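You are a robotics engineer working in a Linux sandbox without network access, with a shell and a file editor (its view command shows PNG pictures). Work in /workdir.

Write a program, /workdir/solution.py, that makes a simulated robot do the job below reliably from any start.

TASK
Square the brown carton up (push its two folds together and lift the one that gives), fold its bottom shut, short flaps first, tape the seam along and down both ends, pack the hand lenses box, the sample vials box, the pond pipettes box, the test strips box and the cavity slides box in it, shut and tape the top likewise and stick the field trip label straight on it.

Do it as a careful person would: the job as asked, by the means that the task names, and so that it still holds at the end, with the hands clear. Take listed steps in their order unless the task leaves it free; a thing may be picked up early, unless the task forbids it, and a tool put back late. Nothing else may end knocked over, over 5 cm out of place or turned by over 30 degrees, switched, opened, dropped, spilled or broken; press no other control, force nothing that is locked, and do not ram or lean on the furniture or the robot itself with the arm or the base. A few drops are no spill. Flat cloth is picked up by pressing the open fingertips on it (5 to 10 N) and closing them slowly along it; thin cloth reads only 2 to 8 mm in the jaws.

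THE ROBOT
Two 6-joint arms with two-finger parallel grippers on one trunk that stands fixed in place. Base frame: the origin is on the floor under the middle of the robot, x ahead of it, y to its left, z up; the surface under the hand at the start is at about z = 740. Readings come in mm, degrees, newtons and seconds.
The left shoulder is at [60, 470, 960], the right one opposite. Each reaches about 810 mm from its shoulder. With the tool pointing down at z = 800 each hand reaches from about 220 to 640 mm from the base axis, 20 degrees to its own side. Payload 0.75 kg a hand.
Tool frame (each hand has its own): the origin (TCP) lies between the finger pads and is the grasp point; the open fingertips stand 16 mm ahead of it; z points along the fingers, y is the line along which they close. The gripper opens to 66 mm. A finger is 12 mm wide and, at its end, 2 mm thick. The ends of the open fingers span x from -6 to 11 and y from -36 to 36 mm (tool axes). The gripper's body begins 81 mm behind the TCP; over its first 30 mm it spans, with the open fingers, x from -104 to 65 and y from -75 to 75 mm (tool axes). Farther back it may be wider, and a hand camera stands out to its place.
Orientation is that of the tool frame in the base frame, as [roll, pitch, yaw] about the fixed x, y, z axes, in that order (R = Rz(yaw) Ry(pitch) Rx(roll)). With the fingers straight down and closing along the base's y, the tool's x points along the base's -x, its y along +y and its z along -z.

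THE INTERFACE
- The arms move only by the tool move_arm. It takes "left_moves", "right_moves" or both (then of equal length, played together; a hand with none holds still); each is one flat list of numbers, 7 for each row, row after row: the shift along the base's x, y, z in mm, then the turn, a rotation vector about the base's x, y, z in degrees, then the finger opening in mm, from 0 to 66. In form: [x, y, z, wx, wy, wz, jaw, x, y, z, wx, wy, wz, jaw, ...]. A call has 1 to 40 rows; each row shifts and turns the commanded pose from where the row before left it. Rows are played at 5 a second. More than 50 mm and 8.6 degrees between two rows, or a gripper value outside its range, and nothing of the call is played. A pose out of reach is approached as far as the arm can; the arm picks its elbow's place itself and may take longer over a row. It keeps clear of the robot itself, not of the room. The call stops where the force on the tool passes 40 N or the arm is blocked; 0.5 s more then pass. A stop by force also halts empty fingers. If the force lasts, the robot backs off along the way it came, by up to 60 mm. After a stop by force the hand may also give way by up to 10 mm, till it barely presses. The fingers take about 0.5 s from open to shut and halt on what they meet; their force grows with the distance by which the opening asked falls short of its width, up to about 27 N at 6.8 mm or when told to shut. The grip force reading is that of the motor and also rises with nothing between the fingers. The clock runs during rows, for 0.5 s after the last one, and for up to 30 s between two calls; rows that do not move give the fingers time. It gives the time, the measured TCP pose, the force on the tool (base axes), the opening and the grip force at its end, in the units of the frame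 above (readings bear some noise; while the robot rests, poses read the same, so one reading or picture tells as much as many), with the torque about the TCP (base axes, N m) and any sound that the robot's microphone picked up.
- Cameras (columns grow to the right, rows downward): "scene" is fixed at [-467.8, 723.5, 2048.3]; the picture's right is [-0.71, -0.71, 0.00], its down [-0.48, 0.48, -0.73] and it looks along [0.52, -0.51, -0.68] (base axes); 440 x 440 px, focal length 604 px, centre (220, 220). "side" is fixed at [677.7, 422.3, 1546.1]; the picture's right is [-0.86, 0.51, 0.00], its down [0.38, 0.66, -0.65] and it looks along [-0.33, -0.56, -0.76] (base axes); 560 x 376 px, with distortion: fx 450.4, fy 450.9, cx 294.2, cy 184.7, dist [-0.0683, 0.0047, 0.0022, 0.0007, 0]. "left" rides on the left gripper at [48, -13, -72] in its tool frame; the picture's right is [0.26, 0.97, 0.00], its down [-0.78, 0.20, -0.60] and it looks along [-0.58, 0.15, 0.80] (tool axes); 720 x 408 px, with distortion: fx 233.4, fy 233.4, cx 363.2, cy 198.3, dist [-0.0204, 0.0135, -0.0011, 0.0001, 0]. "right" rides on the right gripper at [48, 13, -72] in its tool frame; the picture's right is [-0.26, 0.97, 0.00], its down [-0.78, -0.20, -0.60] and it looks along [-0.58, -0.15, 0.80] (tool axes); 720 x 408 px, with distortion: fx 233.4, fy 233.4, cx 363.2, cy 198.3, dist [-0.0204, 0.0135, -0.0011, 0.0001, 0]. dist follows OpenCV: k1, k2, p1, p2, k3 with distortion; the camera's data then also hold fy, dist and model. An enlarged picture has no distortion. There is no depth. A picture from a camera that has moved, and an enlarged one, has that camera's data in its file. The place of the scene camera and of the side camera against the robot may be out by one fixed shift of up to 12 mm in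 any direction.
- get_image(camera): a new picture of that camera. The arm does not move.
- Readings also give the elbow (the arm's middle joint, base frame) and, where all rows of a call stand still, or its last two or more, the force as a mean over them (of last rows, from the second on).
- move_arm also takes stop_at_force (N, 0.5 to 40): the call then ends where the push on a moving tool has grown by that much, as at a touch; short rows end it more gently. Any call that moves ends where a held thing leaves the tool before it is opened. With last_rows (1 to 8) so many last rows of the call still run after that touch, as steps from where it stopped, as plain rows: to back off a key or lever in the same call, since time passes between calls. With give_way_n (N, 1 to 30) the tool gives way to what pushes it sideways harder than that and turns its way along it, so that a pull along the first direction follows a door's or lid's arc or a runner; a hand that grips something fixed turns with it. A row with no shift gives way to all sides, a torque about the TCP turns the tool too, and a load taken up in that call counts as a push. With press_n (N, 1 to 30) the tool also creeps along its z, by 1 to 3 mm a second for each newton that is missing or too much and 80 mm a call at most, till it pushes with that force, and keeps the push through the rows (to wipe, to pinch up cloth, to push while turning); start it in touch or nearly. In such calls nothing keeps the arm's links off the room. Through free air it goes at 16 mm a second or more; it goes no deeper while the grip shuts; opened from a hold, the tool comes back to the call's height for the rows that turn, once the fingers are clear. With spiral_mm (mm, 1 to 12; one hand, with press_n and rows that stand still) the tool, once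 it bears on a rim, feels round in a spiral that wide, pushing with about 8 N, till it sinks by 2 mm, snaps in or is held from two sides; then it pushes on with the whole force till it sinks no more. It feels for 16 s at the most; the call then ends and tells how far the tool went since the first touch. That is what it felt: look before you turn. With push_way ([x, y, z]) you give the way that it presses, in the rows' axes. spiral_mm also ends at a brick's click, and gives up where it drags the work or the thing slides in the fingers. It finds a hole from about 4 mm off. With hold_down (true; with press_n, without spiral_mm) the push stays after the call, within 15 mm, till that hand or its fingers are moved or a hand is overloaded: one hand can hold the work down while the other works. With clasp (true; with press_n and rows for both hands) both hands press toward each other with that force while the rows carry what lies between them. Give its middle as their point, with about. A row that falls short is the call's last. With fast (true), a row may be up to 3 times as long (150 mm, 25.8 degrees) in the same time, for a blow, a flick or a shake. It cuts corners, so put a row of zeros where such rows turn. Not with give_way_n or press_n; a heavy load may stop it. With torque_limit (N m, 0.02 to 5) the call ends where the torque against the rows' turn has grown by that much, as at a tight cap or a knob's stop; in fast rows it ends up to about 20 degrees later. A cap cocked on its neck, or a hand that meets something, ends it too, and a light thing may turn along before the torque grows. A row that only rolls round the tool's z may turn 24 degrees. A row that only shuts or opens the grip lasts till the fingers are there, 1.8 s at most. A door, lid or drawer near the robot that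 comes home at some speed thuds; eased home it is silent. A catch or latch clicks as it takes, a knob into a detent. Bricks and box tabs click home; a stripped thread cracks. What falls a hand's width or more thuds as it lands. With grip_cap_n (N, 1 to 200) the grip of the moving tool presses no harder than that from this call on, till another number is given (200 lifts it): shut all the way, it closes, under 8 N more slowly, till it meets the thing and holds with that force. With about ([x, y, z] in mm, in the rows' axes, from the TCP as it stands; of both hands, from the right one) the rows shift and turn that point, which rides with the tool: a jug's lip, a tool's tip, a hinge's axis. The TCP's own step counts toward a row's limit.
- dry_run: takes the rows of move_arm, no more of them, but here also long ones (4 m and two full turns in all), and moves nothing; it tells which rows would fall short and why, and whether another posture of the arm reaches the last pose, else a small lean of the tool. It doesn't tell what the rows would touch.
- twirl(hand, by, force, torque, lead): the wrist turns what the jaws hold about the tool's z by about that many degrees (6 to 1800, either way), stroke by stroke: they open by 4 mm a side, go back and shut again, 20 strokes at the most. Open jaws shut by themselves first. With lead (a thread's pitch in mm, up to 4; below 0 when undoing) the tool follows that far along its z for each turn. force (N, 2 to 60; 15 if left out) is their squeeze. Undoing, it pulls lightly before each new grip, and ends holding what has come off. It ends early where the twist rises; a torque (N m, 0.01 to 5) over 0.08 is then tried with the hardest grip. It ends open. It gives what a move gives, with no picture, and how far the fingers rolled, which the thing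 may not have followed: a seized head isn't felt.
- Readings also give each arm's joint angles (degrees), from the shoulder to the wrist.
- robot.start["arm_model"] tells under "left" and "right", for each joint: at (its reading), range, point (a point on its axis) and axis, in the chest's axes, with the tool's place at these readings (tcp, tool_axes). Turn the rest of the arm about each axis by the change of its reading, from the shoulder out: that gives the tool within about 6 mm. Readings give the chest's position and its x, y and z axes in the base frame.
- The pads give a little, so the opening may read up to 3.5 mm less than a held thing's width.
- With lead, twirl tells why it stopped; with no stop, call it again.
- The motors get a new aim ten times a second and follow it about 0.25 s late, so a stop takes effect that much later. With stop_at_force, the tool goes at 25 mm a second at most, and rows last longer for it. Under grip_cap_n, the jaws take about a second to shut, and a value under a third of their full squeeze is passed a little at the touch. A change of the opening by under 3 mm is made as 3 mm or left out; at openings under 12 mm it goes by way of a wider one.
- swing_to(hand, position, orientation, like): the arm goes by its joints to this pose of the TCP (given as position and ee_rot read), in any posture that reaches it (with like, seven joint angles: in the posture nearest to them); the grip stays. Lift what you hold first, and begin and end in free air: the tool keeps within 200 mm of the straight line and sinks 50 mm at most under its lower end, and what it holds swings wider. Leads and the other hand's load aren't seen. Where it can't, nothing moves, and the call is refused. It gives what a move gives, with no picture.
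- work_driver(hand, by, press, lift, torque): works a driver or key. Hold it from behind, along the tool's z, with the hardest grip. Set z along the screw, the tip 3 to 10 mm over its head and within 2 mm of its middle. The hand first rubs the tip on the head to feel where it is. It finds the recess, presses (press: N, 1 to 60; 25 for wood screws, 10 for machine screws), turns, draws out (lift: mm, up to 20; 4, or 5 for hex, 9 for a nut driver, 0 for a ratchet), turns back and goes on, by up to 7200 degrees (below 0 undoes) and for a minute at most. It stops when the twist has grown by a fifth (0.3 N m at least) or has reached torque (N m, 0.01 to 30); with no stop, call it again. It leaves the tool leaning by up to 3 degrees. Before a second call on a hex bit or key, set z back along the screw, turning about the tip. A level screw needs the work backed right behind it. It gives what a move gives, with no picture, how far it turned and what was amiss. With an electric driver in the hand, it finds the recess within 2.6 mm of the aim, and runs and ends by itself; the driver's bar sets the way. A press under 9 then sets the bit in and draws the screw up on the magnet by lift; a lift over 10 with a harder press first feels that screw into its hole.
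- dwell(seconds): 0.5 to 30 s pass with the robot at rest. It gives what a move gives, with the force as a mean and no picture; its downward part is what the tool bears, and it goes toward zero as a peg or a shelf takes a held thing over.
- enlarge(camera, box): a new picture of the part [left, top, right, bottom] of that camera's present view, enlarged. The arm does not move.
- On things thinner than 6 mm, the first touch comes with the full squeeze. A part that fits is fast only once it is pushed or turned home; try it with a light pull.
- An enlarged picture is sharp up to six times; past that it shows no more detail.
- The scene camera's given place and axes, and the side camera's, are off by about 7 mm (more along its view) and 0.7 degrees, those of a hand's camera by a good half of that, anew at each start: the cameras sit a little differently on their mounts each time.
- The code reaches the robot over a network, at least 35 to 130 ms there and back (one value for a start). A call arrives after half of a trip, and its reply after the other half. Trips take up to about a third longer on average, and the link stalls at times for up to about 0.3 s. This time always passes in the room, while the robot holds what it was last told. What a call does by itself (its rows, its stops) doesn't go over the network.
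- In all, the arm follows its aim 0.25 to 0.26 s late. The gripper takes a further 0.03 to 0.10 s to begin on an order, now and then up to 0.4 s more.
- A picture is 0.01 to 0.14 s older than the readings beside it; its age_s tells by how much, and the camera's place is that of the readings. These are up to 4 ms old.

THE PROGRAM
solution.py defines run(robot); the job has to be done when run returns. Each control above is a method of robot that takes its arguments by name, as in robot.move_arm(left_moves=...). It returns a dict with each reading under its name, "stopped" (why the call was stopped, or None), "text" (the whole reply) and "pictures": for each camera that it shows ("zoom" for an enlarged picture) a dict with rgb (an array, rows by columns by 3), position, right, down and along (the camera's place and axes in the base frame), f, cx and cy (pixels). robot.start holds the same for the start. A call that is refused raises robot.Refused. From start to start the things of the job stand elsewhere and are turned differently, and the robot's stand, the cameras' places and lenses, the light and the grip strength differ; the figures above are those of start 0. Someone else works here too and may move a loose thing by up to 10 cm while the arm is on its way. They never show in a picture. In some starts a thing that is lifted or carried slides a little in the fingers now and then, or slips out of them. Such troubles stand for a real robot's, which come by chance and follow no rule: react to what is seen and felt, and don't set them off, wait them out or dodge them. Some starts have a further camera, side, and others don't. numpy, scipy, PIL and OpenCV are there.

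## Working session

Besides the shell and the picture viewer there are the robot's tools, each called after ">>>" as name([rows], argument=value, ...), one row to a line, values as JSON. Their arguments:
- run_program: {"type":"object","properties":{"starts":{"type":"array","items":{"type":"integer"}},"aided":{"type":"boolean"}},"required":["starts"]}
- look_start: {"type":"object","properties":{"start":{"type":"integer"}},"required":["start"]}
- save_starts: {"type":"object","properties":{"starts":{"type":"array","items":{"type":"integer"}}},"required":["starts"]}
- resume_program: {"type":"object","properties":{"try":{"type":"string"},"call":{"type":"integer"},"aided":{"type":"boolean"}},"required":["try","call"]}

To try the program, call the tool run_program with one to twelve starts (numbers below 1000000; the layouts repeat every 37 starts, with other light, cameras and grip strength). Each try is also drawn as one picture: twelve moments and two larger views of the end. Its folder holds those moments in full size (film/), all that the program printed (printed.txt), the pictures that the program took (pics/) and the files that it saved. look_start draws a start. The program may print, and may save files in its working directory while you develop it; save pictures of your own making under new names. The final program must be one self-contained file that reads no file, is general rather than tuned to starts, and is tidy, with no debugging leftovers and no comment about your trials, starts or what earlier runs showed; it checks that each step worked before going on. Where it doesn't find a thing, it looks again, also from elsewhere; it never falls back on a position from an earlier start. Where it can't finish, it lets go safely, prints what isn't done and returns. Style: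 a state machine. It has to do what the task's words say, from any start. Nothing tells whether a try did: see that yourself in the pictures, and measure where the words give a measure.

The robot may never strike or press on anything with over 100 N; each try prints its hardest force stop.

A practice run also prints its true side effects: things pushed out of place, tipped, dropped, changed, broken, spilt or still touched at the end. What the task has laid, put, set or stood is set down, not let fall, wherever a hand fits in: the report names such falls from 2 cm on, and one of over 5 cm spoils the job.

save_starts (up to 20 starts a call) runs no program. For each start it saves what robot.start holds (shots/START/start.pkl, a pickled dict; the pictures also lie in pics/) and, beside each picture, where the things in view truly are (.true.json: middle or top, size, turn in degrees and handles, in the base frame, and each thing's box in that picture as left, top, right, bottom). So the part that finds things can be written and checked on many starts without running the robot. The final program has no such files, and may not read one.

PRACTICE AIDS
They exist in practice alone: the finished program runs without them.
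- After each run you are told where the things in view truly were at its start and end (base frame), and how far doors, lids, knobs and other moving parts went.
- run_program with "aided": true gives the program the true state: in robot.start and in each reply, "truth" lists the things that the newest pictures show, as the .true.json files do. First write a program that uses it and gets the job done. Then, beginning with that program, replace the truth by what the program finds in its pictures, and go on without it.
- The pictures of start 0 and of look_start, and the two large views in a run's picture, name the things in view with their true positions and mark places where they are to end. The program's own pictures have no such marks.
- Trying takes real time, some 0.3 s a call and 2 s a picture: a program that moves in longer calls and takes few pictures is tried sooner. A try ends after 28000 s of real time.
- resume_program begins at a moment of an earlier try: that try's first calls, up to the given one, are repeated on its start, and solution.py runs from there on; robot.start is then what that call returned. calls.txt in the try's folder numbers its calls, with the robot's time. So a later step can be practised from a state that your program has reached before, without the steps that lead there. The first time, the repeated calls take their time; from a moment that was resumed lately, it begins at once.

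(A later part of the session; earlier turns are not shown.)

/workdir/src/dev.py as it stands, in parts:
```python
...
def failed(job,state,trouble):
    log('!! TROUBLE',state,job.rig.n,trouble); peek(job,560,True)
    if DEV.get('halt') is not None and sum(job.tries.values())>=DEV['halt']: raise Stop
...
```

View /workdir/tmp/a.png

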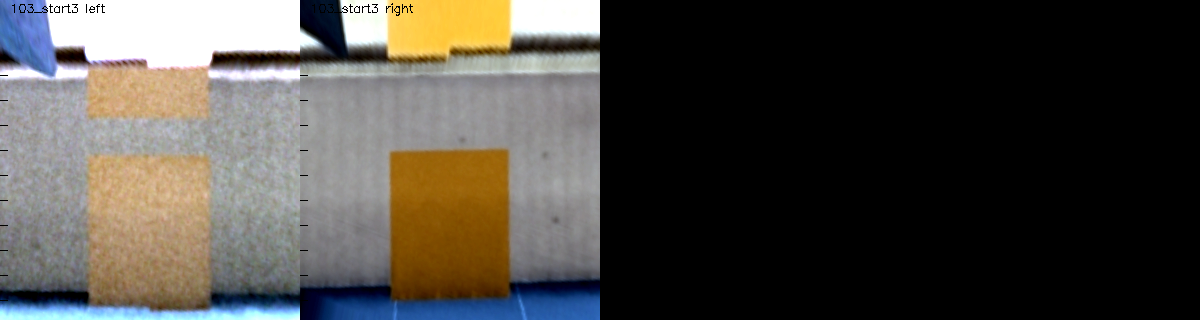

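```bash
cd /workdir; ls; wc -l src/*.py
```

```text
exp
old
pics
runs
shots
solution.py
src
start0
tmp
tools
   133 src/dev.py
   173 src/eyes.py
     7 src/head.py
   780 src/job.py
   188 src/kin.py
     5 src/main.py
   101 src/model.py
   201 src/moves.py
   180 src/rig.py
    97 src/room.py
   178 src/shapes.py
   196 src/sight.py
   132 src/view.py
   128 src/worker.py
  2499 total
```

```bash
cd /workdir
cat src/job.py | sed -n 1,420p
```

```text
STEPS = ("square the carton up", "fold the bottom shut", "tape the bottom", *(f"pack the {name} box" for name in BOXES),
         "fold the top shut", "tape the top", "stick the label on straight")
MOST_TRIES = 6


class Job(Worker):
    """The states of the job; each returns the name of the next one."""

    def __init__(self, rig, eyes):
        super().__init__(rig, eyes)
        self.done, self.tries = set(), collections.Counter()
        self.stances, self.carried, self.packed = ["lying"], {}, {}
        self.hang, self.label_plan, self.stuck = None, None, None

    def run(self, state="survey"):
        while state:
            mark(self, state)  # dev
            try:
                state = getattr(self, state)()
            except Trouble as trouble:
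                print(f"{state}: {trouble}")
                failed(self, state, trouble)  # dev
                self.tries[state, len(self.done)] += 1
                tired = self.tries[state, len(self.done)] >= MOST_TRIES
                state = None if state == "give_up" else "give_up" if tired else "take_stock"
        undone = [step for step in STEPS if step not in self.done]
        print("Not done: " + ", ".join(undone) if undone else "The job is done.")

    # After a step that has not worked

    def let_go(self):
        """Puts back what the hands hold and takes them away from the work."""
        for hand in HANDS[::-1]:
            if hand in self.carried:
                self.return_box(hand)
            elif hand == "right" and self.hang is not None:
                self.return_gun()
            elif not (self.label_plan and self.label_plan[0] == hand):
                self.draw_back(hand)
            self.busy.discard(hand)
        self.park(*HANDS)

    def give_up(self):
        self.let_go()

    def take_stock(self):
        """Looks how things stand and picks the state to go on with."""
        self.let_go()
        if self.edge is None:
            return "survey"
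        guesses = [self.carton.but(stance=stance) for stance in self.stances]

        def any_stance():
            return next(filter(None, (self.eyes.carton(guess, opening=25.0, flaps=25.0) for guess in guesses)), None)

        self.carton = self.find("carton", any_stance, self.carton.pose[:3, 3], 560)
        middle = self.carton.pose[:3, 3]
        for hand in HANDS:
            any(self.look_out(hand, T) for T in lookouts(hand, middle))
        self.eyes.glance(middle, 560)
        self.carton = self.eyes.carton(self.carton, opening=25.0, flaps=25.0) or self.carton
        self.park(*HANDS)
        self.stances, flaps, end = [self.carton.stance], self.carton.upper, self.carton.end
        for name in list(self.boxes):
            self.find_box(name)
        if self.carton.stance == "lying":
            return "clear_site"
        distance, turn = gap(self.carton.pose, self.carton.but(**self.site(self.carton.stance)).pose)
        if distance > 35 or turn > 12:
            return "bring_back"
        if f"tape the {end}" in self.done:
            if end == "bottom":
                return "turn_upright"
            return "lay_label" if self.label_plan else "fetch_label" if self.stuck is None else "check_label"
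        if end == "top" and self.boxes:
            return "splay_flaps"
        if min(flaps["near"], flaps["far"]) > 80:
            return "hold_flaps"
        if flaps["near"] > 25:
            return "fold_near_flap"
        return "brace_carton" if end == "bottom" else "fold_short_flaps"

    def bring_back(self):
        self.clear(self.work_zone())
        grip = (14 if self.carton.end == "top" else 0, 0, -1)
        dip = 12 if self.carton.end == "top" else -12
        self.carry_carton(self.carton.but(**self.site(self.carton.stance)), grip, (dip, dip), 0)
        return "take_stock"

    # The flat carton

    def survey(self):
        rig, eyes = self.rig, self.eyes
        eyes.seen = []
        for postures in zip(*SURVEY.values()):
            rig.sweep({hand: [vec(*joints)] for hand, joints in zip(SURVEY, postures)}, hold=1)
            eyes.seen += [eyes.look(hand) for hand in HANDS]
        eyes.calibrate_hands()
        self.park(*HANDS)
        middle, flat = vec(400, -150, TABLE), Carton("lying", 0, 0, -90, 2.0)
        self.carton = self.find("carton", lambda: eyes.carton(flat, anywhere=True), middle, 600, fresh=False)
        for name in BOXES:
            self.find_box(name, fresh=False)
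        self.gun, self.label = self.find_level("gun", None, fresh=False), self.find_level("label", None, fresh=False)
        mat = self.find("mat", lambda: eyes.mat(self.carton), middle, 600, fresh=False)
        self.edge = mat[0, 3] - 178
        card = panel_blocks(self.carton)
        parts = [("card", card, []), ("mat", moved(MAT_TOP, mat), card), ("white", moved(LABEL_WHITE, self.label), []),
                 ("red", moved(GUN_HANDLE + GUN_HUB, self.gun), moved(GUN_ROLL, self.gun))]
        parts += [(name, *(moved(blocks, T) for blocks in box_looks(name))) for name, T in self.boxes.items()]
        boxes = np.mean([T[:3, 3] for T in self.boxes.values()], axis=0)
        eyes.calibrate_fixed(parts, [self.carton.pose[:3, 3], self.gun[:3, 3], boxes])
        return "clear_site"

    def site(self, stance):
        """Where both arms can work on the carton."""
        x = max(352.0 if stance == "upright" else 322.0, self.edge + 90)
        if stance == "lying":
            feeder = apply(self.label, [(-62, -27, 0), (62, -27, 0)])[:, 0].min()
            return dict(stance=stance, yaw=-90.0, x=min(x + 25, feeder - 130), y=-195.0)
        return dict(stance=stance, yaw=-90.0, x=x, y=-158.0 if stance == "upright" else -162 - 0.2 * (x - 322))

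    def clear_site(self):
        """Moves the boxes that lie in the way, and those that the standing carton would put out of reach."""
        self.clear(self.work_zone(150))
        for name in self.nearest_first():
            if self.remoteness(name) > 610:
                self.shift_box(name, self.free_places(name))
        self.park("left")
        return "stand_bottom_up" if self.carton.opening > 65 else "drag_carton"

    def drag_carton(self):
        """Slides the flat carton to where both hands can get at its folds."""
        rig, goal = self.rig, self.carton.but(**self.site("lying"))
        for _ in range(4):
            distance, turn = gap(self.carton.pose, goal.pose)
            if distance < 18 and turn < 5:
                return "open_carton"
            F, G = self.carton.foot, goal.foot
            swings = max(0, int(np.ceil((5 * turn - distance) / 100)))
            way = [on_flat_carton(shifted(blend(F, G, t), 25 * Y * np.sin(2 * np.pi * swings * t)), force=8)
                   for t in np.linspace(0, 1, 4 * max(swings, 1) + 1)]
            self.begin("right", [on_flat_carton(F, 70 + self.carton.slant[2])] + way, OPEN)
            self.confirm_carton()
            rig.move(right=on_flat_carton(F, 12), step=15)
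            rig.move(right=way[0], step=4, hold=1)
            rig.move(right=way[1:], step=10, turn=3, hold=1)
            rig.move(right=[on_flat_carton(G), on_flat_carton(G, 90)])
            self.find_carton(goal)
        raise Trouble("the flat carton does not follow the hand")

    def open_carton(self):
        """Pushes the two folds together, lifts the one that gives and bends it past square."""
        rig, F = self.rig, self.carton.foot
        left_end, right_end = -LONG / 2, LONG / 2 + SHORT
        tips = {"left": FINGERTIP, "right": FINGERTIP - Y * OPEN / 2}

        def tip(hand):
            return apply(rig.arms[hand].pose, tips[hand])

        self.begin("left", [chisel("left", F, left_end - 14, z) for z in (45, 0)], SHUT)
        self.begin("right", [chisel("right", F, right_end + 14, 45)] + [raised_fold(F, a) for a in (0, 45, 90, 135)], OPEN)
        self.confirm_carton()
        F = self.carton.foot
        rig.move(left=chisel("left", F, left_end - 14, 8), right=chisel("right", F, right_end + 14, 8), step=15)
        rig.move(left=chisel("left", F, left_end - 14, 0, -6 * Z), right=chisel("right", F, right_end + 14, 0, -6 * Z),
                 step=4, hold=1)
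        heights = ((1.5, 4.5), (2.5, 6.0), (0.5, 3.0), (1.5, 4.5))[self.tries["open_carton", 0] % 4]
        FL, FR = (shifted(F, Z * (tip(hand)[2] - MAT + height)) for hand, height in zip(HANDS, heights))
        rig.move(left=[chisel("left", FL, left_end - 12, 3), chisel("left", FL, left_end - 6, 0)],
                 right=[raised_fold(FR, 1, off=12), raised_fold(FR, 0, off=6)], step=4, hold=1)
        rig.settle(*HANDS, within=0.6)
        rig.move(left=chisel("left", FL, left_end + 1, 0, X * 6), right=raised_fold(FR, 0, 6, off=-1), step=3, hold=1)
        flat = np.linalg.norm(tip("left") - tip("right"))
        rig.move(right=raised_fold(FR, 8, 8, off=-1), step=5)
        rig.move(left=chisel("left", FL, left_end, 0, X * 20), right=raised_fold(FR, 12, 20), step=4, hold=1)
        rig.move(right=[raised_fold(FR, a, 20) for a in (20, 28)], step=8, hold=1)
        log("   span", flat, flat - np.linalg.norm(tip("left") - tip("right")), FL[2, 3] - MAT, FR[2, 3] - MAT)  # dev
        if not 5 < flat - np.linalg.norm(tip("left") - tip("right")) < 20:
            rig.move(left=chisel("left", FL, left_end - 10, 3), right=raised_fold(FR, 15, off=10), step=6)
            raise Trouble("the fold did not give")
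        rig.move(left=[chisel("left", FL, left_end, 0, X * 12)] * 4,
                 right=[raised_fold(FR, a, 14) for a in (40, 55, 70, 84)], step=12)
        rig.move(right=raised_fold(FR, 86, 18, 5), step=6)
        self.carton = self.carton.but(opening=85.0, x=F[0, 3], y=F[1, 3])
        rig.move(left=[chisel("left", FL, left_end - 20, 5), chisel("left", FL, left_end - 120, 130)])
        rig.move(right=[raised_fold(FR, a, push, 6) for a, push in ((95, 18), (105, 16), (120, 12), (134, 10))], step=12)
        rig.move(right=[raised_fold(FR, a, off=off) for a, off in ((125, 0), (110, 0), (95, 0), (85, 8), (75, 70))], step=16)
        self.find_carton(self.carton, opening=15.0)
        if self.carton.opening < 65:
            raise Trouble("the carton has sprung back")
        return "stand_bottom_up"

    def carry_carton(self, end, grip, dips, turn):
        """Clasps the carton by its end walls, turns it about its length and sets it down as `end`."""
        rig, B = self.rig, end.pose

        def stops():
            A, back = self.carton.pose, B @ pose(rot(X, -turn))
            way = [(A, dips[0]), (shifted(A, 12 * Z), dips[0])]
            for t in np.linspace(0, 1, 2 + abs(turn) // 22):
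                C = blend(A, back, t) @ pose(rot(X, turn * t))
                lowest = apply(C @ inverse(A), self.carton.corners())[:, 2].min()
                way.append((shifted(C, Z * (MAT + (48 if turn else 14) - lowest)), dips[0] + (dips[1] - dips[0]) * t))
            return way + [(shifted(B, 14 * Z), dips[1])]

        def both(*way, **how):
            return {hand: [clasp(hand, C, grip, dip, **how) for C, dip in way] for hand in HANDS}

        for hand in HANDS:
            near = clasp(hand, shifted(self.carton.pose, 25 * Z), grip, dips[0], off=50)
            self.begin(hand, [near] + both(*stops())[hand], OPEN - 10 - abs(grip[1]) * 0.4)
        self.confirm_carton()
        way, self.stances = stops(), [end.stance, self.carton.stance]
        rig.move(**both(way[0], off=12), hold=1)
        rig.move(**both(way[0], force=12), step=4, hold=1)
        rig.move(**both(*way[1:], force=12), step=16)
        rig.move(**both((shifted(B, Z), dips[1]), force=12), step=4, hold=1)
        rig.move(**both((shifted(B, Z), dips[1]), off=10), step=5)
        rig.move(**both((shifted(B, 25 * Z), dips[1]), off=55))
        self.find_carton(end)
        self.stances = [end.stance]

    def stand_bottom_up(self):
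        self.carry_carton(self.carton.but(opening=90.0, **self.site("bottom up")), (0, 40, -1), (0, -12), -90)
        self.done.add("square the carton up")
        return "brace_carton"

    def brace_carton(self):
        """Creases one short flap inward, where it keeps the walls square."""
        rig, B, start = self.rig, self.carton.rim, self.carton.upper["left"]
        if start > 15:
            return "fold_short_flaps"
        self.begin("right", [on_flap_top(B, start, 120)] + [on_flap_top(B, a) for a in (start, 55)], OPEN)
        B = self.confirm_carton()
        rig.move(right=on_flap_top(B, start), step=16, hold=1)
        if rig.grip("right", SHUT, grip_cap_n=FULL_GRIP_N) < 1:
            raise Trouble("the short flap is not in the jaws")
        goal = self.carton.but(**self.site("bottom up"))
        G = goal.rim @ pose(None, -X * LONG / 2) @ pose(rot(Z, -6)) @ pose(None, X * LONG / 2)
        rig.move(right=[on_flap_top(blend(B, G, a / 55), a) for a in (10, 20, 30, 40, 48, 55, 55)], step=12, hold=1)
        rig.move(right=[on_flap_top(G, a) for a in (45, 35, 26)], step=12, hold=1)
        rig.grip("right", 24)
        rig.move(right=on_flap_top(G, 26, 120))
        self.find_carton(goal.folded(left=26))
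        return "fold_short_flaps"

    def turn_upright(self):
        self.park(*HANDS)
        self.clear(self.work_zone())
        self.carry_carton(self.carton.but(**self.site("upright")), (14, 0, -1), (-12, 12), 180)
        return "splay_flaps"

    def splay_flaps(self):
        """Bends the top flaps outward, two at a time, so that the hand fits between them."""
        rig = self.rig
        for sides, farthest in ((("left", "right"), (56, 70)), (("near", "far"), (80, 92))):
            if max(self.carton.upper[side] for side in sides) < -18:
                continue

            def both(angles, lift=0.0, force=0.0):
                return {hand: [in_flap(self.carton.rim, side, min(a, most), force * (a > 0), lift) for a in angles]
                        for hand, side, most in zip(HANDS, sides, farthest)}

            arc = np.linspace(-28, max(farthest), 11)
            for hand in HANDS:
                self.begin(hand, both([-28], 60)[hand] + both(arc)[hand], SHUT)
            self.confirm_carton()
            rig.move(**both(arc, force=3), step=12, hold=2)
            rig.move(**both([60, 45, 30]), step=15)
            rig.move(**both([20], 70))
            self.find_carton(self.carton.folded(**{side: -0.6 * (most - 12) for side, most in zip(sides, farthest)}), flaps=15.0)
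        if max(self.carton.upper.values()) > -12:
            raise Trouble("a top flap still stands in the way")
        return "pack_boxes"

    # The boxes

    def work_zone(self, beyond=63):
        x = self.site("bottom up")["x"]
        return block(HERE, (x - 90, -420, TABLE - 20), (x + beyond, 135, TABLE + 60))

    def plan_carry(self, hand, name, T, places, packing=False):
        """A grip that serves on the box at T and at one of the places, or None."""
        others, fingers = self.things(name)[1:], hand_skin(OPEN)

        def free(tool, room):
            return (best_posture(hand, [shifted(tool, 60 * Z), tool])[1] > 3 and apply(tool, fingers)[:, 2].min() > TABLE + 2
                    and all(clearance(apply(shifted(tool, z * Z), fingers), others) > room for z in (0, 20, 40, 60)))

        for grab, held in box_grips(BOXES[name], packing):
            if free(T @ grab, 3):
                for place in places:
                    if (place @ held)[0, 0] < 0 if packing else free(place @ held, 6):
                        return grab, held, place
        return None

    def holds_box(self, hand, name):
        return abs(self.rig.arms[hand].width - BOXES[name][1] + 1) < 5

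    def check_held(self, hand):
        name = self.carried[hand][0]
        if not self.holds_box(hand, name):
            raise Trouble(f"the {name} box has left the jaws")

    def take_box(self, hand, name, grab, held):
        rig, size, before = self.rig, BOXES[name], self.boxes[name]
        self.begin(hand, [shifted(before @ grab, 60 * Z), before @ grab], OPEN)
        self.busy.add(hand)
        self.find_box(name)
        distance, turn = gap(before, self.boxes[name])
        if distance > 14 or turn > 10:
            raise Trouble(f"the {name} box is not where it was")
        pick = self.boxes[name] @ grab
        rig.move(**{hand: shifted(pick, 22 * Z)}, step=20)
        rig.settle(hand, tries=1, within=2.0)
        peek_box(self, hand, name, pick)  # dev
        rig.move(**{hand: pick}, step=10, hold=1)
        rig.settle(hand, tries=1, within=4.0)
        log("   pick", name, rig.arms[hand].pose[:3, 3] - pick[:3, 3])  # dev
        peek_box(self, hand, name, pick)  # dev
        if rig.arms[hand].pose[2, 3] > pick[2, 3] + 9:
            raise Trouble(f"the fingers have landed on the {name} box")
        rig.grip(hand, SHUT, rows=6, grip_cap_n=BOX_GRIP_N)
        if not self.holds_box(hand, name):
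            raise Trouble(f"the {name} box is not in the jaws")
        self.carried[hand], self.load[hand] = (name, held), apply(inverse(held), skin(-size / 2, size / 2))
        rig.move(**{hand: [shifted(pick, 12 * Z), shifted(pick, 60 * Z)]}, step=15, hold=1)
        self.check_held(hand)

    def set_box(self, hand, place, over=60.0):
        """Sets the carried box down at a place, coming from so high over it."""
        rig, (name, held) = self.rig, self.carried[hand]
        self.begin(hand, [shifted(place @ held, over * Z), place @ held], without=[name])
        self.check_held(hand)
        seen = self.eyes.box_in_hand(hand, name, held)
        if seen is not None and np.any(np.array(gap(seen, held)) > (4, 6)):
            held = seen
            self.carried[hand] = name, held
        put = place @ held
        rig.move(**{hand: [shifted(put, over * Z), shifted(put, 40 * Z)]}, step=20, hold=1)
        rig.settle(hand, tries=1, within=1.5)
        rig.move(**{hand: put}, step=8, hold=1)
        if rig.arms[hand].pose[2, 3] > put[2, 3] + 3:
            rig.settle(hand, tries=1)
        log("   put", name, rig.arms[hand].pose[:3, 3] - put[:3, 3])  # dev
        if rig.arms[hand].pose[2, 3] > put[2, 3] + 9:
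            raise Trouble(f"something is in the way of the {name} box")
        rig.grip(hand, min(BOXES[name][1] + 8, OPEN), grip_cap_n=FULL_GRIP_N)
        self.boxes[name] = place
        del self.carried[hand], self.load[hand]
        rig.move(**{hand: [shifted(put, 25 * Z), shifted(put, over * Z)]}, step=20)
        self.busy.discard(hand)

    def return_box(self, hand):
        """Puts the carried box back where it was taken, if it is still in the jaws."""
        arm, (name, _) = self.rig.arms[hand], self.carried[hand]
        with contextlib.suppress(Trouble):
            self.rig.move(**{hand: shifted(arm.goal, Z * np.clip(TABLE + 170 - arm.goal[2, 3], 10, 130))}, step=15)
        arm.restart()
        if self.holds_box(hand, name):
            self.set_box(hand, self.boxes[name])
        else:
            del self.carried[hand], self.load[hand]

    def remoteness(self, name):
        return np.linalg.norm(self.boxes[name][:2, 3] - SHOULDER["left"][:2])

    def nearest_first(self):
        return sorted(self.boxes, key=self.remoteness)

    def free_places(self, name, rows=range(190, 431, 40)):
        """Places for a box on the left, clear of the other things."""
        size, others = BOXES[name], self.things(name)[1:]
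        spots = [vec(x, y, TABLE + size[2] / 2) for y in rows for x in np.arange(self.edge + 65, 521, 40)]
        places = [pose(rot(Z, bearing("left", at) + turn), at) for turn in (0, 60, 120) for at in spots]
        top = skin(-size / 2 + size[2] * Z, size / 2)
        return [T @ pose(rot(Z, turn)) for T in places if clearance(apply(T, top), others) > 35 for turn in (0, 180)]

    def turn_box(self, name):
        """Pushes one end of a box that no grip reaches, so that it comes to point at the left arm."""
        T, size, others = self.boxes[name], BOXES[name], self.things(name)
        for way in box_pushes(T, size):
            if best_posture("left", way)[1] > 0 and min(clearance(apply(P, hand_skin(SHUT)), others) for P in way) > 2:
                self.park("right")
                self.begin("left", way, SHUT)
                self.rig.move(left=way[1:], step=8)
                self.find_box(name)
                return True
        return False

    def shift_box(self, name, places):
        """Carries a box to one of the places, if need be by way of another one or after turning it."""
        ways = [("left", places), ("right", places), ("left", self.free_places(name)),
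                ("right", self.free_places(name, range(110, 0, -30)))]
        for _ in range(4):
            plans = ((way, self.plan_carry(way[0], name, self.boxes[name], way[1])) for way in ways)
            (hand, goals), plan = next((found for found in plans if found[1]), (ways[0], None))
            if plan:
                grab, held, place = plan
                self.park(OTHER[hand])
                self.take_box(hand, name, grab, held)
                self.set_box(hand, place)
                self.find_box(name)
                if goals is places:
                    return
            elif not self.turn_box(name):
                break
        raise Trouble(f"no hand gets at the {name} box")

    def clear(self, zone, but=None):
        """Moves the boxes that lie in a zone to free places."""
        for name in self.nearest_first():
            if name != but and clearance(apply(self.boxes[name], skin(-BOXES[name] / 2, BOXES[name] / 2)), [zone]) < 0:
                self.shift_box(name, self.free_places(name))

    def pack_boxes(self):
        """Packs one box; the left hand first brings it to where the right one can take it upright."""
```

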